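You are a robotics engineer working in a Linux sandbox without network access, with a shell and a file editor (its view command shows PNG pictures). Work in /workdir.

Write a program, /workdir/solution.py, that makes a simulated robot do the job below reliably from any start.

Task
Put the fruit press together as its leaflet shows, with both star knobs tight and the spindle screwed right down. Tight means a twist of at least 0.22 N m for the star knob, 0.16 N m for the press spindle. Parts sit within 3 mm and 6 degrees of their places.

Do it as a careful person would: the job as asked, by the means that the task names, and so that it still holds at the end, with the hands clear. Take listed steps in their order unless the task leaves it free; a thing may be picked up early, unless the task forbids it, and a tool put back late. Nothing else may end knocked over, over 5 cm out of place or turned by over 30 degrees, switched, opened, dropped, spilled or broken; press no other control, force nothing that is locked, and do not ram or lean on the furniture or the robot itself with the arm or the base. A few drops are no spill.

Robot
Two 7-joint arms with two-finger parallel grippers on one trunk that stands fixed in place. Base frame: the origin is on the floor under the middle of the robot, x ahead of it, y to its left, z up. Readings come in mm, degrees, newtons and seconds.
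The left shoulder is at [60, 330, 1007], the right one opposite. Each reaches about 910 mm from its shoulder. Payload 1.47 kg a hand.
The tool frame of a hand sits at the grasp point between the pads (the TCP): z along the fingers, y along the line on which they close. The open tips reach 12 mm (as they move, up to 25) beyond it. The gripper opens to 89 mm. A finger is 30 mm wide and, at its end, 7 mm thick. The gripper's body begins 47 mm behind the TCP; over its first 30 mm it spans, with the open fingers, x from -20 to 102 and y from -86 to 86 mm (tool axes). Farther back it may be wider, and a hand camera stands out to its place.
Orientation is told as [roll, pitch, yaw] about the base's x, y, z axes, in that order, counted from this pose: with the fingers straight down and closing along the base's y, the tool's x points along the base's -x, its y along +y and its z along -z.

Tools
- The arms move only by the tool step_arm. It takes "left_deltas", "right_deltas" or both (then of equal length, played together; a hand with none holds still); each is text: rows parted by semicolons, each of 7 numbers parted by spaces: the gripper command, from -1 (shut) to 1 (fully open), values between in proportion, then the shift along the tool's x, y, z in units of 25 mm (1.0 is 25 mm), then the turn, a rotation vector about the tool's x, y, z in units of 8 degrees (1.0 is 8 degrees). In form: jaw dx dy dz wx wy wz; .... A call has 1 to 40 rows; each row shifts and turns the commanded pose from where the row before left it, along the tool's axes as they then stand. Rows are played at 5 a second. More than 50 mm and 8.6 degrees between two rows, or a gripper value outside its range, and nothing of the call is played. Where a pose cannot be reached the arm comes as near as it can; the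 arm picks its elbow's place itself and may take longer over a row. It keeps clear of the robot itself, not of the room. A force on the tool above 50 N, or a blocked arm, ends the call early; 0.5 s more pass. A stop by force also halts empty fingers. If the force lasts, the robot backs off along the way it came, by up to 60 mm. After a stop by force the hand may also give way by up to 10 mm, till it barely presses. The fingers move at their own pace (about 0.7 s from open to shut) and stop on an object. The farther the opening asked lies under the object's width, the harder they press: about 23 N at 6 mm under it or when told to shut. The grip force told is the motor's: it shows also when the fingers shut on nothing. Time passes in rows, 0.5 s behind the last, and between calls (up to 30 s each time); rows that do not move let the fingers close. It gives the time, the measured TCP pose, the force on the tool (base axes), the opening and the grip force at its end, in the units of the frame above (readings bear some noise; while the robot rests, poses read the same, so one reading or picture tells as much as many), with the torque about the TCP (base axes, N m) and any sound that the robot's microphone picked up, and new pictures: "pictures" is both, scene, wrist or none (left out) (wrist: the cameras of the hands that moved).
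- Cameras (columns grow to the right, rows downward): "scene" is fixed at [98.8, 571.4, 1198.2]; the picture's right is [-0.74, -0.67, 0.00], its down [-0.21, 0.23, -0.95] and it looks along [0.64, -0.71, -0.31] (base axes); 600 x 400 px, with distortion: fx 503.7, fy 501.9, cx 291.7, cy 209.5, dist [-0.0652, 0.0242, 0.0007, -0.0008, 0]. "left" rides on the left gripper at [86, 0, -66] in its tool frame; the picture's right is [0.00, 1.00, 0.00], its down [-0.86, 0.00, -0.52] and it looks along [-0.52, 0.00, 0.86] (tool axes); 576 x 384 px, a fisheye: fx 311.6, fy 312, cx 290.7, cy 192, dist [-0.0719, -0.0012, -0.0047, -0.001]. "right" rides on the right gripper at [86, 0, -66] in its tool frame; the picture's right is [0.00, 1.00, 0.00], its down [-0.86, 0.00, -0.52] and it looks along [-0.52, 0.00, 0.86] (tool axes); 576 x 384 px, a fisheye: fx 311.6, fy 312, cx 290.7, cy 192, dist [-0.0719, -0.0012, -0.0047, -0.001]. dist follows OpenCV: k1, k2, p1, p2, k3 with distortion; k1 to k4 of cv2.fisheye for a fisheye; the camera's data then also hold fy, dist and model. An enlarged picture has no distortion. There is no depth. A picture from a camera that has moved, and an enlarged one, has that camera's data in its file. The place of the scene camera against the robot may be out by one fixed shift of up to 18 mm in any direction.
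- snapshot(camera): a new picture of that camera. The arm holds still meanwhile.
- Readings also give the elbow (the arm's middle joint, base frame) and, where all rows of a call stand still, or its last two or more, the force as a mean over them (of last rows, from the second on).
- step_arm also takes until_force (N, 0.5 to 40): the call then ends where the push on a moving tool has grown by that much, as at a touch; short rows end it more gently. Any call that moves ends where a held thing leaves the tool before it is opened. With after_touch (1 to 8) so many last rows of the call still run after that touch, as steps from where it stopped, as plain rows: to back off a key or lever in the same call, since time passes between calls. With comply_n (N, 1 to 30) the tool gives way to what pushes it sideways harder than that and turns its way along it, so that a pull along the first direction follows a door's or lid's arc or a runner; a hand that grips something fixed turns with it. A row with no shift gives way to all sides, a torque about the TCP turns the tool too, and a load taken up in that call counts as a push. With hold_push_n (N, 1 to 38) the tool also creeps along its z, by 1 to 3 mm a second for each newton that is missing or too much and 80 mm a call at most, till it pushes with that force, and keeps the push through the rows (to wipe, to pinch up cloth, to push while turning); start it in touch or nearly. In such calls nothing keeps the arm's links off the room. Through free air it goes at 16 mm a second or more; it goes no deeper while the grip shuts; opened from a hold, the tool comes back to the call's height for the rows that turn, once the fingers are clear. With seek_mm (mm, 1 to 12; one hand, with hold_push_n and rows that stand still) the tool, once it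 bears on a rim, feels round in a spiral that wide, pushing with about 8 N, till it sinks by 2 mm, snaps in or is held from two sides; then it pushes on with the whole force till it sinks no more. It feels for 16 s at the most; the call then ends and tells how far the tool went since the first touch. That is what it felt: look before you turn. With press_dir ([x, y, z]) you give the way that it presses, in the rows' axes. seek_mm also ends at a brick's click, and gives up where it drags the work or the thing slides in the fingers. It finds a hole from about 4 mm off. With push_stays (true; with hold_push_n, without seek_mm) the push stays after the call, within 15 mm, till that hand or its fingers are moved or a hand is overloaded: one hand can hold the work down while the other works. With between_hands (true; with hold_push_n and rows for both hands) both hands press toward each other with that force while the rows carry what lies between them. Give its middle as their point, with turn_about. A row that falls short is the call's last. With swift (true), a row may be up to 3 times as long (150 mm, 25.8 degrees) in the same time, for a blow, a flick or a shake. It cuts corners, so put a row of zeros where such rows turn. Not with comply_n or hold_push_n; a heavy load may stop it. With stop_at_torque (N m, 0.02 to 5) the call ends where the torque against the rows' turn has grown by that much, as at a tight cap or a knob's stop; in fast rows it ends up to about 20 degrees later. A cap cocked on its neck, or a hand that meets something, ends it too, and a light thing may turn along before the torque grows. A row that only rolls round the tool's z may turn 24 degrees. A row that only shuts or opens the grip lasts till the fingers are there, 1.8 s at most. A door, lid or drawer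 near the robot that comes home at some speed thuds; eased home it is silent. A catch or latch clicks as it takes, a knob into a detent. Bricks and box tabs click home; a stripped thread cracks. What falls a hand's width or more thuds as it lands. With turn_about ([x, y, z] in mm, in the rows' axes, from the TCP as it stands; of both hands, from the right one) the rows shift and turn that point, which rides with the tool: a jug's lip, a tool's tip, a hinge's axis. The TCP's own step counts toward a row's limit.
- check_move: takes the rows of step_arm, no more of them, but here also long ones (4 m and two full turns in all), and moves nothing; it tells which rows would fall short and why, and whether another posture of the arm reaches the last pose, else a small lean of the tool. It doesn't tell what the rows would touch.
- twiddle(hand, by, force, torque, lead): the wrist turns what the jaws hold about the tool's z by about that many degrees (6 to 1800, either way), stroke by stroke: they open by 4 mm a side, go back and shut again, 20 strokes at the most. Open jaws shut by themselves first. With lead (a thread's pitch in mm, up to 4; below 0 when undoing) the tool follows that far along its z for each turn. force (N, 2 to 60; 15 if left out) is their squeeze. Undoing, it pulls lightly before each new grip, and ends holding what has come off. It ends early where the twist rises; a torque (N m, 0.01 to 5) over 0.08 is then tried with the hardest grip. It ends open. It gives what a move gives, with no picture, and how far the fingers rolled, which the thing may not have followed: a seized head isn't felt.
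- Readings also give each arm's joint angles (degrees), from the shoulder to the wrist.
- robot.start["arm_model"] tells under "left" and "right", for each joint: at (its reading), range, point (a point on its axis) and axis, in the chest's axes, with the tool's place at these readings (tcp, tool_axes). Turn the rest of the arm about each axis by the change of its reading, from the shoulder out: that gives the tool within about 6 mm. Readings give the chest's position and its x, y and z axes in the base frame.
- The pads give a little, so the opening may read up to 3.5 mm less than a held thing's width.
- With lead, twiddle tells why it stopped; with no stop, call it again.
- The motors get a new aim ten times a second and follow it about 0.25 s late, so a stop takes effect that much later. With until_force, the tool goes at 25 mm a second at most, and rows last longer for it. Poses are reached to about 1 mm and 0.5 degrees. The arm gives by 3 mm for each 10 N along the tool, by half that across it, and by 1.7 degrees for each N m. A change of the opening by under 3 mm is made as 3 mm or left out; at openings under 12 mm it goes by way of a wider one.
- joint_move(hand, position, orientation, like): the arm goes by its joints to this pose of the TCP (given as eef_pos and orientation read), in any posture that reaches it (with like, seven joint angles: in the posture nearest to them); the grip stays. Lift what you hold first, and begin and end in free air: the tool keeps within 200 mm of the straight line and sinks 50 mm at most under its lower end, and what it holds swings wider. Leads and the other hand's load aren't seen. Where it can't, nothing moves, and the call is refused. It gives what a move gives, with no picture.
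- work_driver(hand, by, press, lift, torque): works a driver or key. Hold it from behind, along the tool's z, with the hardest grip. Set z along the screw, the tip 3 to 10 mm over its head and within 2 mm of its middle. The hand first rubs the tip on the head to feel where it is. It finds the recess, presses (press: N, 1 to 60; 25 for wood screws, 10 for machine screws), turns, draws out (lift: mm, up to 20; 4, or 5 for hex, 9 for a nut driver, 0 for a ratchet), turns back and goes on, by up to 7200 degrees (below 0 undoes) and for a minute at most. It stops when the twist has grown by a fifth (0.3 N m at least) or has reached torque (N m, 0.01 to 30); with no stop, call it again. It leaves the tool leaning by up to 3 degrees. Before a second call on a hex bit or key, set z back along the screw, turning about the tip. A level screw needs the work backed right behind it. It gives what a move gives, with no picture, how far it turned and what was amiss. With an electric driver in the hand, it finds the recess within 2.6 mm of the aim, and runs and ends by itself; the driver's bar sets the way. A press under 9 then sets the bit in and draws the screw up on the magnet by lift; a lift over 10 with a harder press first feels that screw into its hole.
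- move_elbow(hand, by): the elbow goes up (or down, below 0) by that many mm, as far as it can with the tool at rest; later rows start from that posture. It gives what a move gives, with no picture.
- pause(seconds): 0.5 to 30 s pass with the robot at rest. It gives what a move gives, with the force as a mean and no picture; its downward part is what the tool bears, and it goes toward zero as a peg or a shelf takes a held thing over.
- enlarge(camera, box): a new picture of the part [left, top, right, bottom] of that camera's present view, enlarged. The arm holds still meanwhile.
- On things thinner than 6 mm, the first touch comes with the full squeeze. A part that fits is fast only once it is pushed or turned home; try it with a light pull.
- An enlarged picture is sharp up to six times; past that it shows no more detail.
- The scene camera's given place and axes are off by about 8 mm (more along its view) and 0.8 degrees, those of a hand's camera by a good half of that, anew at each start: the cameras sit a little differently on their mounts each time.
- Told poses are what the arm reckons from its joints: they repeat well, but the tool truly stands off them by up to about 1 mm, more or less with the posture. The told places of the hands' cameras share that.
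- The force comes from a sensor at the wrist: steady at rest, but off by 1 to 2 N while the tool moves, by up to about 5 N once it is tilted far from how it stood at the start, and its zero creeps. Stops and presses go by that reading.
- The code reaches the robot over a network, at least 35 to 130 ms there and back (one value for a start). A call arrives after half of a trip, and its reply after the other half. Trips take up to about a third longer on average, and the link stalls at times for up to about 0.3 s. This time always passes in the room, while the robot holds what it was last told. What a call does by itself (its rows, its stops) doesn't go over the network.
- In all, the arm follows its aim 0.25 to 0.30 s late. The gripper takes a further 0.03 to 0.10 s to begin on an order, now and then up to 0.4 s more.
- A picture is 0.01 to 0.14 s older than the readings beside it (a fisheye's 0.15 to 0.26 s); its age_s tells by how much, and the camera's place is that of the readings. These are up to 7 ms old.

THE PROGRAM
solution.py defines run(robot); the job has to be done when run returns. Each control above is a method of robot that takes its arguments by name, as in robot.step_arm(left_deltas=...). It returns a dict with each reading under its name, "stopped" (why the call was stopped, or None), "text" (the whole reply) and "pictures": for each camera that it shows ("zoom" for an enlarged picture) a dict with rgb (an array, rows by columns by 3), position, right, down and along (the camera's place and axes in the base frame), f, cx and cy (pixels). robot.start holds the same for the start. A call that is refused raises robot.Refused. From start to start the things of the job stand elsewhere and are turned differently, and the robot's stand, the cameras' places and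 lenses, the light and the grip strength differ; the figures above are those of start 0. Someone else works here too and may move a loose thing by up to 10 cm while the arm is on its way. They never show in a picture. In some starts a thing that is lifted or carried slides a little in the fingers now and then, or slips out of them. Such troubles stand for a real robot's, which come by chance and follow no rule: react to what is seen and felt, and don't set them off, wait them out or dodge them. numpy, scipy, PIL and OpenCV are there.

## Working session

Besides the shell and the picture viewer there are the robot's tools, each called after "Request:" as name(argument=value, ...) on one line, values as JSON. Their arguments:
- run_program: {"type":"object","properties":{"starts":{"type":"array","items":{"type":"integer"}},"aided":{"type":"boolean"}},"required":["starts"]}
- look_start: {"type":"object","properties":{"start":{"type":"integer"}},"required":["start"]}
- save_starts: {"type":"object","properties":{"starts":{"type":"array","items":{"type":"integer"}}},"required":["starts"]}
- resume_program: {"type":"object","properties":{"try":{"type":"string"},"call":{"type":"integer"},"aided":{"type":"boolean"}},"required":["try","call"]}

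Start 0 reads:
time: 0.0
left_eef_pos: [367.3, 136.0, 1139.8]
left_orientation: [0.0, -0.1, 0.0]
left_wrist_force: [0.0, 0.0, 0.0]
left_wrist_torque: [0.0, 0.0, 0.0]
left_width: 88.9
left_grasp_force: 0.1
left_joint angles: [57.8, -22.1, -19.3, 108.8, -7.2, 92.0, -140.4]
left_elbow: [41.0, 394.1, 1296.9]
right_eef_pos: [370.6, -126.3, 1175.1]
right_orientation: [0.0, 0.0, 0.0]
right_wrist_force: [0.0, 0.0, 0.0]
right_wrist_torque: [0.0, 0.0, 0.0]
right_width: 88.9
right_grasp_force: 0.1
right_joint angles: [55.8, -17.9, -17.3, 99.7, -5.3, 97.4, -141.4]
right_elbow: [49.0, -374.1, 1300.8]
chest position: [-0.0, 0.1, 1007.0]
chest axes: [[1.0, 0.0, 0.0], [0.0, 1.0, 0.0], [0.0, 0.0, 1.0]]
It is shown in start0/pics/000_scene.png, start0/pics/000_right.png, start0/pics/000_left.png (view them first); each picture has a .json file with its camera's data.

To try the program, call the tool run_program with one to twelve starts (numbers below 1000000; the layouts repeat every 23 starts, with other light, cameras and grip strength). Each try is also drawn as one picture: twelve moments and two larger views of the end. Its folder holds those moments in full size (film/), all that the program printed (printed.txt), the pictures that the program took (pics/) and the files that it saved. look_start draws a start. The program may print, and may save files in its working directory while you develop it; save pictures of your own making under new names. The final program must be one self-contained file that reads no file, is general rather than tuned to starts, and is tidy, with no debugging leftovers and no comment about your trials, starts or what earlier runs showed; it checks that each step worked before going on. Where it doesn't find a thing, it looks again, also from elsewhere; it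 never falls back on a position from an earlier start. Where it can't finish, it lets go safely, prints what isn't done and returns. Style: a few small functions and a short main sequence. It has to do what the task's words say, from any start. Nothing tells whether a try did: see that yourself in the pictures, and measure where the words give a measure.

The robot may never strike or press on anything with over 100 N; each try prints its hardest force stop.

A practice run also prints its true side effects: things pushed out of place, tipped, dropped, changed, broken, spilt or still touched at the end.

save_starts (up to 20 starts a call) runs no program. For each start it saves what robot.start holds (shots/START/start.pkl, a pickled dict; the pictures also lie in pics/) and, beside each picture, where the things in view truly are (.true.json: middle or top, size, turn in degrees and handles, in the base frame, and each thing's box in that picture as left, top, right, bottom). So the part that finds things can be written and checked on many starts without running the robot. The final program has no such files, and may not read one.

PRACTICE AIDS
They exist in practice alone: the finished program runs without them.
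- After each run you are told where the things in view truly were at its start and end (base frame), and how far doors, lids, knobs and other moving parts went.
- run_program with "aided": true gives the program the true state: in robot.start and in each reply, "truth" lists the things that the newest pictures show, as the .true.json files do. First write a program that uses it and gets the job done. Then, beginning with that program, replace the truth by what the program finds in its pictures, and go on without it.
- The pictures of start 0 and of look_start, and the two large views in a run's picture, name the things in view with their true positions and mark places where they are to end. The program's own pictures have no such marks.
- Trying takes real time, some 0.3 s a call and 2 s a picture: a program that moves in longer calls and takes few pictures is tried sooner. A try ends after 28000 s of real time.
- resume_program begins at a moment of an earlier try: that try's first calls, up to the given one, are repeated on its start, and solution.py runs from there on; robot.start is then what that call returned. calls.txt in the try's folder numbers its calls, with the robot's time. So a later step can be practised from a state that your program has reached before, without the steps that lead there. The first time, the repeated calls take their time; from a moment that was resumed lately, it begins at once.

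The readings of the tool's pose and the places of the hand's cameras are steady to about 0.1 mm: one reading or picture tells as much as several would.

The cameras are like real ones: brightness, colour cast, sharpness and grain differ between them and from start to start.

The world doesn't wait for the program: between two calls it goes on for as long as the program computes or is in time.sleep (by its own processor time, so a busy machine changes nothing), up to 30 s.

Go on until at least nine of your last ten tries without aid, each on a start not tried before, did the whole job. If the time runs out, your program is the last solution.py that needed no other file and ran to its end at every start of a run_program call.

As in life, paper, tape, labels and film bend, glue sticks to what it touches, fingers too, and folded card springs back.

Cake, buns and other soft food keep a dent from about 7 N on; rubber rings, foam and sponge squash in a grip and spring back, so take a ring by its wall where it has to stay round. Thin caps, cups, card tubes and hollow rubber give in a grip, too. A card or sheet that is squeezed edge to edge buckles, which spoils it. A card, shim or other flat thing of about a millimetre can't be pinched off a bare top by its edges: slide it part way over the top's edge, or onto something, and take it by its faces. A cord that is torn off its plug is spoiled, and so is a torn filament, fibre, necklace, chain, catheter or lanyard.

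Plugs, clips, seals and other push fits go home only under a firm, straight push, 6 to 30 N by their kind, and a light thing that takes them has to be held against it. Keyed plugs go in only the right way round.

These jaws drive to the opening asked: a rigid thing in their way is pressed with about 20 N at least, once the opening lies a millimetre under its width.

```bash
cd /workdir; ls -laR . | head -50; cat start0/pics/*.json; nproc; python3 -V; python3 -c "import cv2, scipy, numpy; print(cv2.__version__, scipy.__version__, numpy.__version__)"
```

```text
.:
total 16
drwxr-xr-x  4 agent agent 4096 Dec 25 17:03 .
drwxr-xr-x 22 root  root  4096 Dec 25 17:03 ..
drwxr-xr-x  2 agent agent 4096 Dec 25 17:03 pics
drwxr-xr-x  3 agent agent 4096 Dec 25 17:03 start0

./pics:
total 8
drwxr-xr-x 2 agent agent 4096 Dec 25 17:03 .
drwxr-xr-x 4 agent agent 4096 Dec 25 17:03 ..

./start0:
total 12
drwxr-xr-x 3 agent agent 4096 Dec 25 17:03 .
drwxr-xr-x 4 agent agent 4096 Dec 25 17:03 ..
drwxr-xr-x 2 agent agent 4096 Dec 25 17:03 pics

./start0/pics:
total 916
drwxr-xr-x 2 agent agent   4096 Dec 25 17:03 .
drwxr-xr-x 3 agent agent   4096 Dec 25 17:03 ..
-rw-r--r-- 1 agent agent    272 Jan  1  1970 000_left.json
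-rw-r--r-- 1 agent agent 286572 Jan  1  1970 000_left.png
-rw-r--r-- 1 agent agent    273 Jan  1  1970 000_right.json
-rw-r--r-- 1 agent agent 282615 Jan  1  1970 000_right.png
-rw-r--r-- 1 agent agent    274 Jan  1  1970 000_scene.json
-rw-r--r-- 1 agent agent 345161 Jan  1  1970 000_scene.png
{"position": [281.5, 136.3, 1205.4], "right": [-0.0006, 1.0, -0.0009], "down": [0.8551, 0.001, 0.5185], "along": [0.5185, -0.0005, -0.8551], "f": 311.6, "cx": 290.7, "cy": 192.0, "fy": 312.0, "dist": [-0.0719, -0.0012, -0.0047, -0.001], "model": "fisheye", "age_s": 0.211}{"position": [284.3, -126.1, 1241.1], "right": [-0.0012, 1.0, -0.0002], "down": [0.8556, 0.0011, 0.5177], "along": [0.5177, 0.0004, -0.8556], "f": 311.6, "cx": 290.7, "cy": 192.0, "fy": 312.0, "dist": [-0.0719, -0.0012, -0.0047, -0.001], "model": "fisheye", "age_s": 0.176}{"position": [98.8, 571.4, 1198.2], "right": [-0.7439, -0.6683, 0.0], "down": [-0.2084, 0.2319, -0.9502], "along": [0.635, -0.7068, -0.3118], "f": 503.7, "cx": 291.7, "cy": 209.5, "fy": 501.9, "dist": [-0.0652, 0.0242, 0.0007, -0.0008, 0], "model": "radial", "age_s": 0.099}2
Python 3.13.15
4.12.0 1.16.1 2.3.5
```

View /workdir/start0/pics/000_scene.png

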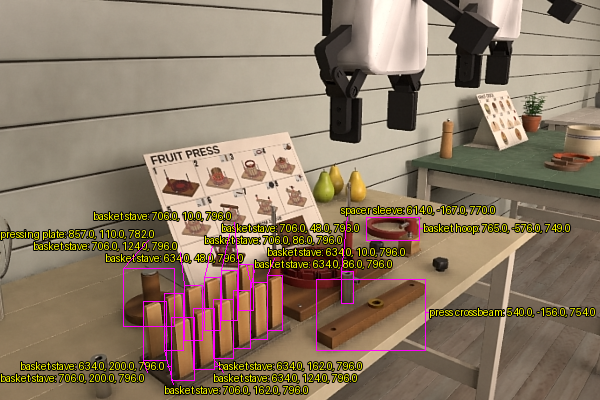

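View /workdir/start0/pics/000_right.png

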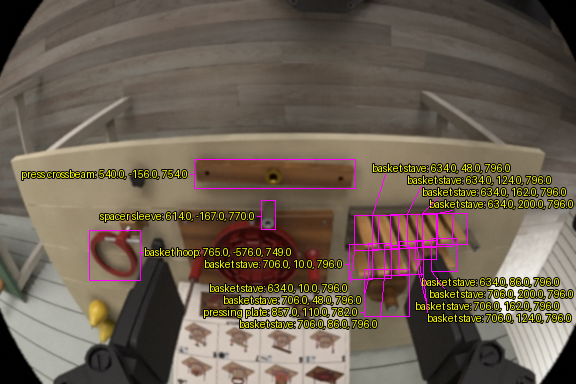

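View /workdir/start0/pics/000_left.png

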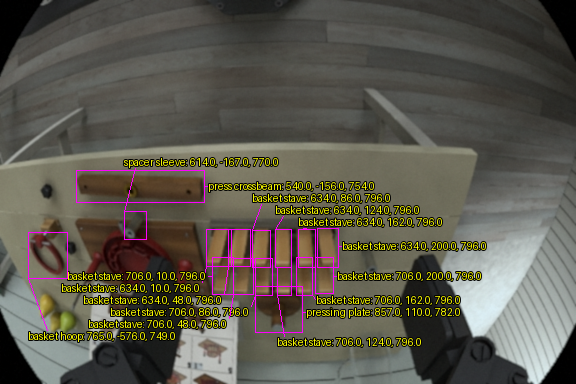

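Request:
save_starts(starts=[0,1,2,3,4,5,6,7,8,9,10,11,12,13,14,15,16,17,18,19])

```text
shots/0: start.pkl, pics/000_scene.true.json, pics/000_right.true.json, pics/000_left.true.json
shots/1: start.pkl, pics/000_scene.true.json, pics/000_right.true.json, pics/000_left.true.json
shots/2: start.pkl, pics/000_scene.true.json, pics/000_right.true.json, pics/000_left.true.json
shots/3: start.pkl, pics/000_scene.true.json, pics/000_right.true.json, pics/000_left.true.json
shots/4: start.pkl, pics/000_scene.true.json, pics/000_right.true.json, pics/000_left.true.json
shots/5: start.pkl, pics/000_scene.true.json, pics/000_right.true.json, pics/000_left.true.json
shots/6: start.pkl, pics/000_scene.true.json, pics/000_right.true.json, pics/000_left.true.json
shots/7: start.pkl, pics/000_scene.true.json, pics/000_right.true.json, pics/000_left.true.json
shots/8: start.pkl, pics/000_scene.true.json, pics/000_right.true.json, pics/000_left.true.json
shots/9: start.pkl, pics/000_scene.true.json, pics/000_right.true.json, pics/000_left.true.json
shots/10: start.pkl, pics/000_scene.true.json, pics/000_right.true.json, pics/000_left.true.json
shots/11: start.pkl, pics/000_scene.true.json, pics/000_right.true.json, pics/000_left.true.json
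shots/12: start.pkl, pics/000_scene.true.json, pics/000_right.true.json, pics/000_left.true.json
shots/13: start.pkl, pics/000_scene.true.json, pics/000_right.true.json, pics/000_left.true.json
shots/14: start.pkl, pics/000_scene.true.json, pics/000_right.true.json, pics/000_left.true.json
shots/15: start.pkl, pics/000_scene.true.json, pics/000_right.true.json, pics/000_left.true.json
shots/16: start.pkl, pics/000_scene.true.json, pics/000_right.true.json, pics/000_left.true.json
shots/17: start.pkl, pics/000_scene.true.json, pics/000_right.true.json, pics/000_left.true.json
shots/18: start.pkl, pics/000_scene.true.json, pics/000_right.true.json, pics/000_left.true.json
shots/19: start.pkl, pics/000_scene.true.json, pics/000_right.true.json, pics/000_left.true.json
```

```bash
cd /workdir; ls -R shots/0; cat shots/0/pics/*true.json
```

```text
shots/0:
pics
start.pkl

shots/0/pics:
000_left.json
000_left.png
000_left.true.json
000_right.json
000_right.png
000_right.true.json
000_scene.json
000_scene.png
000_scene.true.json
{"time_s": 0.0, "things": [{"name": "basket stave", "centre": [634.0, 200.0, 796.0], "size": [24.0, 10.0, 100.0], "yaw": -90.0, "tilt": 0, "foot_top_z": [746.0, 846.0], "box": [317, 228, 338, 267]}, {"name": "basket stave", "centre": [634.0, 162.0, 796.0], "size": [24.0, 10.0, 100.0], "yaw": -90.0, "tilt": 0, "foot_top_z": [746.0, 846.0], "box": [298, 229, 315, 267]}, {"name": "basket stave", "centre": [634.0, 124.0, 796.0], "size": [24.0, 10.0, 100.0], "yaw": -90.0, "tilt": 0, "foot_top_z": [746.0, 846.0], "box": [275, 229, 291, 267]}, {"name": "basket stave", "centre": [634.0, 86.0, 796.0], "size": [24.0, 10.0, 100.0], "yaw": -90.0, "tilt": 0, "foot_top_z": [746.0, 846.0], "box": [252, 230, 270, 267]}, {"name": "basket stave", "centre": [634.0, 48.0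, 796.0], "size": [24.0, 10.0, 100.0], "yaw": -90.0, "tilt": 0, "foot_top_z": [746.0, 846.0], "box": [228, 229, 250, 266]}, {"name": "basket stave", "centre": [634.0, 10.0, 796.0], "size": [24.0, 10.0, 100.0], "yaw": -90.0, "tilt": 0, "foot_top_z": [746.0, 846.0], "box": [206, 229, 231, 266]}, {"name": "basket stave", "centre": [706.0, 200.0, 796.0], "size": [24.0, 10.0, 100.0], "yaw": -90.0, "tilt": 0, "foot_top_z": [746.0, 846.0], "box": [315, 257, 333, 293]}, {"name": "basket stave", "centre": [706.0, 162.0, 796.0], "size": [24.0, 10.0, 100.0], "yaw": -90.0, "tilt": 0, "foot_top_z": [746.0, 846.0], "box": [296, 257, 312, 295]}, {"name": "basket stave", "centre": [706.0, 124.0, 796.0], "size": [24.0, 10.0, 100.0], "yaw": -90.0, "tilt": 0, "foot_top_z": [746.0, 846.0], "box": [277, 267, 291, 295]}, {"name": "basket stave", "centre": [706.0, 86.0, 796.0], "size": [24.0, 10.0, 100.0], "yaw": -90.0, "tilt": 0, "foot_top_z": [746.0, 846.0], "box": [255, 258, 272, 295]}, {"name": "basket stave", "centre": [706.0, 48.0, 796.0], "size": [24.0, 10.0, 100.0], "yaw": -90.0, "tilt": 0, "foot_top_z": [746.0, 846.0], "box": [233, 258, 253, 294]}, {"name": "basket stave", "centre": [706.0, 10.0, 796.0], "size": [24.0, 10.0, 100.0], "yaw": -90.0, "tilt": 0, "foot_top_z": [746.0, 846.0], "box": [212, 257, 233, 294]}, {"name": "basket hoop", "centre": [765.0, -576.0, 749.0], "size": [142.0, 142.0, 18.0], "yaw": 96.0, "tilt": 0, "foot_top_z": [740.0, 758.0], "box": [28, 232, 67, 278]}, {"name": "pressing plate", "centre": [857.0, 110.0, 782.0], "size": [106.0, 106.0, 85.0], "yaw": -90.0, "tilt": 0, "foot_top_z": [740.0, 825.0], "handles": [[857.0, 110.0, 808.0]], "box": [255, 286, 302, 332]}, {"name": "press crossbeam", "centre": [540.0, -156.0, 754.0], "size": [280.0, 36.0, 28.0], "yaw":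 87.0, "tilt": 0, "foot_top_z": [740.0, 768.0], "box": [76, 170, 204, 202]}, {"name": "spacer sleeve", "centre": [614.0, -167.0, 770.0], "size": [22.0, 21.0, 60.0], "yaw": 116.0, "tilt": 0, "foot_top_z": [740.0, 800.0], "box": [124, 211, 146, 239]}]}{"time_s": 0.0, "things": [{"name": "basket stave", "centre": [634.0, 200.0, 796.0], "size": [24.0, 10.0, 100.0], "yaw": -90.0, "tilt": 0, "foot_top_z": [746.0, 846.0], "box": [437, 213, 467, 244]}, {"name": "basket stave", "centre": [634.0, 162.0, 796.0], "size": [24.0, 10.0, 100.0], "yaw": -90.0, "tilt": 0, "foot_top_z": [746.0, 846.0], "box": [422, 213, 452, 246]}, {"name": "basket stave", "centre": [634.0, 124.0, 796.0], "size": [24.0, 10.0, 100.0], "yaw": -90.0, "tilt": 0, "foot_top_z": [746.0, 846.0], "box": [407, 214, 436, 247]}, {"name": "basket stave", "centre": [634.0, 86.0, 796.0], "size": [24.0, 10.0, 100.0], "yaw": -90.0, "tilt": 0, "foot_top_z": [746.0, 846.0], "box": [390, 214, 417, 248]}, {"name": "basket stave", "centre": [634.0, 48.0, 796.0], "size": [24.0, 10.0, 100.0], "yaw": -90.0, "tilt": 0, "foot_top_z": [746.0, 846.0], "box": [372, 215, 398, 249]}, {"name": "basket stave", "centre": [634.0, 10.0, 796.0], "size": [24.0, 10.0, 100.0], "yaw": -90.0, "tilt": 0, "foot_top_z": [746.0, 846.0], "box": [354, 215, 378, 250]}, {"name": "basket stave", "centre": [706.0, 200.0, 796.0], "size": [24.0, 10.0, 100.0], "yaw": -90.0, "tilt": 0, "foot_top_z": [746.0, 846.0], "box": [431, 238, 457, 271]}, {"name": "basket stave", "centre": [706.0, 162.0, 796.0], "size": [24.0, 10.0, 100.0], "yaw": -90.0, "tilt": 0, "foot_top_z": [746.0, 846.0], "box": [415, 240, 436, 259]}, {"name": "basket stave", "centre": [706.0, 124.0, 796.0], "size": [24.0, 10.0, 100.0], "yaw": -90.0, "tilt": 0, "foot_top_z": [746.0, 846.0], "box": [399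, 241, 423, 274]}, {"name": "basket stave", "centre": [706.0, 86.0, 796.0], "size": [24.0, 10.0, 100.0], "yaw": -90.0, "tilt": 0, "foot_top_z": [746.0, 846.0], "box": [384, 245, 409, 275]}, {"name": "basket stave", "centre": [706.0, 48.0, 796.0], "size": [24.0, 10.0, 100.0], "yaw": -90.0, "tilt": 0, "foot_top_z": [746.0, 846.0], "box": [368, 243, 391, 278]}, {"name": "basket stave", "centre": [706.0, 10.0, 796.0], "size": [24.0, 10.0, 100.0], "yaw": -90.0, "tilt": 0, "foot_top_z": [746.0, 846.0], "box": [349, 244, 372, 279]}, {"name": "basket hoop", "centre": [765.0, -576.0, 749.0], "size": [142.0, 142.0, 18.0], "yaw": 96.0, "tilt": 0, "foot_top_z": [740.0, 758.0], "box": [89, 230, 140, 280]}, {"name": "pressing plate", "centre": [857.0, 110.0, 782.0], "size": [106.0, 106.0, 85.0], "yaw": -90.0, "tilt": 0, "foot_top_z": [740.0, 825.0], "handles": [[857.0, 110.0, 808.0]], "box": [364, 269, 409, 316]}, {"name": "press crossbeam", "centre": [540.0, -156.0, 754.0], "size": [280.0, 36.0, 28.0], "yaw": 87.0, "tilt": 0, "foot_top_z": [740.0, 768.0], "box": [194, 159, 355, 188]}, {"name": "spacer sleeve", "centre": [614.0, -167.0, 770.0], "size": [22.0, 21.0, 60.0], "yaw": 116.0, "tilt": 0, "foot_top_z": [740.0, 800.0], "box": [261, 200, 275, 229]}]}{"time_s": 0.0, "things": [{"name": "basket stave", "centre": [634.0, 200.0, 796.0], "size": [24.0, 10.0, 100.0], "yaw": -90.0, "tilt": 0, "foot_top_z": [746.0, 846.0], "box": [171, 317, 194, 380]}, {"name": "basket stave", "centre": [634.0, 162.0, 796.0], "size": [24.0, 10.0, 100.0], "yaw": -90.0, "tilt": 0, "foot_top_z": [746.0, 846.0], "box": [193, 308, 214, 369]}, {"name": "basket stave", "centre": [634.0, 124.0, 796.0], "size": [24.0, 10.0, 100.0], "yaw": -90.0, "tilt": 0, "foot_top_z": [746.0, 846.0], "box": [213, 299, 233, 358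]}, {"name": "basket stave", "centre": [634.0, 86.0, 796.0], "size": [24.0, 10.0, 100.0], "yaw": -90.0, "tilt": 0, "foot_top_z": [746.0, 846.0], "box": [233, 290, 250, 348]}, {"name": "basket stave", "centre": [634.0, 48.0, 796.0], "size": [24.0, 10.0, 100.0], "yaw": -90.0, "tilt": 0, "foot_top_z": [746.0, 846.0], "box": [250, 282, 267, 339]}, {"name": "basket stave", "centre": [634.0, 10.0, 796.0], "size": [24.0, 10.0, 100.0], "yaw": -90.0, "tilt": 0, "foot_top_z": [746.0, 846.0], "box": [267, 275, 282, 330]}, {"name": "basket stave", "centre": [706.0, 200.0, 796.0], "size": [24.0, 10.0, 100.0], "yaw": -90.0, "tilt": 0, "foot_top_z": [746.0, 846.0], "box": [143, 301, 166, 360]}, {"name": "basket stave", "centre": [706.0, 162.0, 796.0], "size": [24.0, 10.0, 100.0], "yaw": -90.0, "tilt": 0, "foot_top_z": [746.0, 846.0], "box": [164, 293, 183, 350]}, {"name": "basket stave", "centre": [706.0, 124.0, 796.0], "size": [24.0, 10.0, 100.0], "yaw": -90.0, "tilt": 0, "foot_top_z": [746.0, 846.0], "box": [184, 285, 202, 340]}, {"name": "basket stave", "centre": [706.0, 86.0, 796.0], "size": [24.0, 10.0, 100.0], "yaw": -90.0, "tilt": 0, "foot_top_z": [746.0, 846.0], "box": [204, 277, 220, 330]}, {"name": "basket stave", "centre": [706.0, 48.0, 796.0], "size": [24.0, 10.0, 100.0], "yaw": -90.0, "tilt": 0, "foot_top_z": [746.0, 846.0], "box": [221, 270, 237, 320]}, {"name": "basket stave", "centre": [706.0, 10.0, 796.0], "size": [24.0, 10.0, 100.0], "yaw": -90.0, "tilt": 0, "foot_top_z": [746.0, 846.0], "box": [238, 264, 253, 310]}, {"name": "basket hoop", "centre": [765.0, -576.0, 749.0], "size": [142.0, 142.0, 18.0], "yaw": 96.0, "tilt": 0, "foot_top_z": [740.0, 758.0], "box": [366, 217, 419, 240]}, {"name": "pressing plate", "centre": [857.0, 110.0, 782.0], "size": [106.0, 106.0,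 85.0], "yaw": -90.0, "tilt": 0, "foot_top_z": [740.0, 825.0], "handles": [[857.0, 110.0, 808.0]], "box": [123, 268, 174, 326]}, {"name": "press crossbeam", "centre": [540.0, -156.0, 754.0], "size": [280.0, 36.0, 28.0], "yaw": 87.0, "tilt": 0, "foot_top_z": [740.0, 768.0], "box": [316, 279, 425, 350]}, {"name": "spacer sleeve", "centre": [614.0, -167.0, 770.0], "size": [22.0, 21.0, 60.0], "yaw": 116.0, "tilt": 0, "foot_top_z": [740.0, 800.0], "box": [341, 271, 353, 303]}]}
```

```bash
cd /workdir; mkdir -p tmp; cat > mont.py <<'E'
import sys, cv2, numpy as np
def mont(files, out, cols=3, scale=1.0):
    ims=[cv2.imread(f) for f in files]
    h=max(i.shape[0] for i in ims); w=max(i.shape[1] for i in ims)
    rows=(len(ims)+cols-1)//cols
    M=np.zeros((rows*h,cols*w,3),np.uint8)
    for k,i in enumerate(ims):
        i=i.copy()
        cv2.putText(i,files[k][-28:],(4,14),0,0.45,(0,255,255),1)
        M[k//cols*h:k//cols*h+i.shape[0],k%cols*w:k%cols*w+i.shape[1]]=i
    if scale!=1: M=cv2.resize(M,None,fx=scale,fy=scale,interpolation=cv2.INTER_AREA if scale<1 else cv2.INTER_CUBIC)
    cv2.imwrite(out,M)
if __name__=='__main__':
    mont(sys.argv[4:],sys.argv[1],int(sys.argv[2]),float(sys.argv[3]))
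E
python3 mont.py tmp/m.png 3 1 shots/{0,1,2,3,4,5,6,7,8}/pics/000_scene.png
python3 mont.py tmp/m2.png 3 1 shots/{0,1,2,3,4,5,6,7,8}/pics/000_right.png
python3 - <<'E'
import pickle
s=pickle.load(open('/workdir/shots/0/start.pkl','rb'))
for k,v in s.items():
    if k=='pictures':
        for c,p in v.items(): print(c,{a:(b if a!='rgb' else b.shape) for a,b in p.items()})
    else: print(k,repr(v)[:3000])
E
```

```text
stopped None
text 'time: 0.0\nleft_eef_pos: [367.3, 136.0, 1139.8]\nleft_orientation: [0.0, -0.1, 0.0]\nleft_wrist_force: [0.0, 0.0, 0.0]\nleft_wrist_torque: [0.0, 0.0, 0.0]\nleft_width: 88.9\nleft_grasp_force: 0.1\nleft_joint angles: [57.8, -22.1, -19.3, 108.8, -7.2, 92.0, -140.4]\nleft_elbow: [41.0, 394.1, 1296.9]\nright_eef_pos: [370.6, -126.3, 1175.1]\nright_orientation: [0.0, 0.0, 0.0]\nright_wrist_force: [0.0, 0.0, 0.0]\nright_wrist_torque: [0.0, 0.0, 0.0]\nright_width: 88.9\nright_grasp_force: 0.1\nright_joint angles: [55.8, -17.9, -17.3, 99.7, -5.3, 97.4, -141.4]\nright_elbow: [49.0, -374.1, 1300.8]\nchest position: [-0.0, 0.1, 1007.0]\nchest axes: [[1.0, 0.0, 0.0], [0.0, 1.0, 0.0], [0.0, 0.0, 1.0]]'
time 0.0
left_eef_pos [367.3, 136.0, 1139.8]
left_orientation [0.0, -0.1, 0.0]
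left_wrist_force [0.0, 0.0, 0.0]
left_wrist_torque [0.0, 0.0, 0.0]
left_width 88.9
left_grasp_force 0.1
left_joint angles [57.8, -22.1, -19.3, 108.8, -7.2, 92.0, -140.4]
left_elbow [41.0, 394.1, 1296.9]
right_eef_pos [370.6, -126.3, 1175.1]
right_orientation [0.0, 0.0, 0.0]
right_wrist_force [0.0, 0.0, 0.0]
right_wrist_torque [0.0, 0.0, 0.0]
right_width 88.9
right_grasp_force 0.1
right_joint angles [55.8, -17.9, -17.3, 99.7, -5.3, 97.4, -141.4]
right_elbow [49.0, -374.1, 1300.8]
chest position [-0.0, 0.1, 1007.0]
chest axes [[1.0, 0.0, 0.0], [0.0, 1.0, 0.0], [0.0, 0.0, 1.0]]
scene {'position': array([  98.8,  571.4, 1198.2]), 'right': array([-0.7439, -0.6683,  0.    ]), 'down': array([-0.2084,  0.2319, -0.9502]), 'along': array([ 0.635 , -0.7068, -0.3118]), 'f': 503.7, 'cx': 291.7, 'cy': 209.5, 'fy': 501.9, 'dist': array([-0.0652,  0.0242,  0.0007, -0.0008,  0.    ]), 'model': 'radial', 'age_s': 0.099, 'rgb': (400, 600, 3)}
right {'position': array([ 284.3, -126.1, 1241.1]), 'right': array([-1.2e-03,  1.0e+00, -2.0e-04]), 'down': array([0.8556, 0.0011, 0.5177]), 'along': array([ 5.177e-01,  4.000e-04, -8.556e-01]), 'f': 311.6, 'cx': 290.7, 'cy': 192.0, 'fy': 312.0, 'dist': array([-0.0719, -0.0012, -0.0047, -0.001 ]), 'model': 'fisheye', 'age_s': 0.176, 'rgb': (384, 576, 3)}
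left {'position': array([ 281.5,  136.3, 1205.4]), 'right': array([-6.e-04,  1.e+00, -9.e-04]), 'down': array([0.8551, 0.001 , 0.5185]), 'along': array([ 5.185e-01, -5.000e-04, -8.551e-01]), 'f': 311.6, 'cx': 290.7, 'cy': 192.0, 'fy': 312.0, 'dist': array([-0.0719, -0.0012, -0.0047, -0.001 ]), 'model': 'fisheye', 'age_s': 0.211, 'rgb': (384, 576, 3)}
arm_model {'left': {'at': [57.84, -22.07, -19.28, 108.84, -7.17, 91.99, -140.4], 'range': [[-175.0, 175.0], [-116.0, 118.0], [-175.0, 175.0], [-3.0, 181.0], [-175.0, 175.0], [-95.0, 178.0], [-175.0, 175.0]], 'point': [[60.0, 330.0, 0.0], [60.0, 330.0, 0.0], [1.4, 423.2, 271.5], [40.5, 393.5, 290.2], [308.2, 184.5, 379.5], [308.2, 184.5, 379.5], [366.9, 136.0, 282.6]], 'axis': [[0.0, 0.0, -1.0], [0.8466, 0.5323, 0.0], [0.2, -0.318, -0.9267], [0.6362, 0.7615, -0.1241], [-0.7698, 0.6372, -0.0364], [0.6376, 0.7704, 0.0006], [-0.0017, 0.0006, 1.0]], 'slides': [False, False, False, False, False, False, False], 'tcp': [367.2, 135.9, 132.8], 'tool_axes': [[-1.0, 0.0002, -0.0017], [0.0002, 1.0, -0.0006], [0.0017, -0.0006, -1.0]]}, 'right': {'at': [55.83, -17.95, -17.3, 99.73, -5.31, 97.38, -141.4], 'range': [[-175.0, 175.0], [-116.0, 118.0], [-175.0, 175.0], [-3.0, 181.0], [-175.0, 175.0], [-95.0, 178.0], [-175.0, 175.0]], 'point': [[60.0, -330.0, 0.0], [60.0, -330.0, 0.0], [9.3, -404.7, 278.7], [49.0, -374.0, 294.2], [311.0, -173.8, 414.9], [311.0, -173.8, 414.9], [370.4, -126.3, 318.0]], 'axis': [[0.0, 0.0, 1.0], [-0.8274, 0.5617, 0.0], [-0.1731, -0.2549, 0.9514], [-0.631, 0.7703, 0.0916], [0.7746, 0.6191, 0.1291], [-0.6244, 0.7811, -0.0001], [0.0006, 0.0003, -1.0]], 'slides': [False, False, False, False, False, False, False], 'tcp': [370.5, -126.3, 168.2], 'tool_axes': [[-1.0, -0.0007, -0.0006], [-0.0007, 1.0, 0.0003], [0.0006, 0.0003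, -1.0]]}}
```

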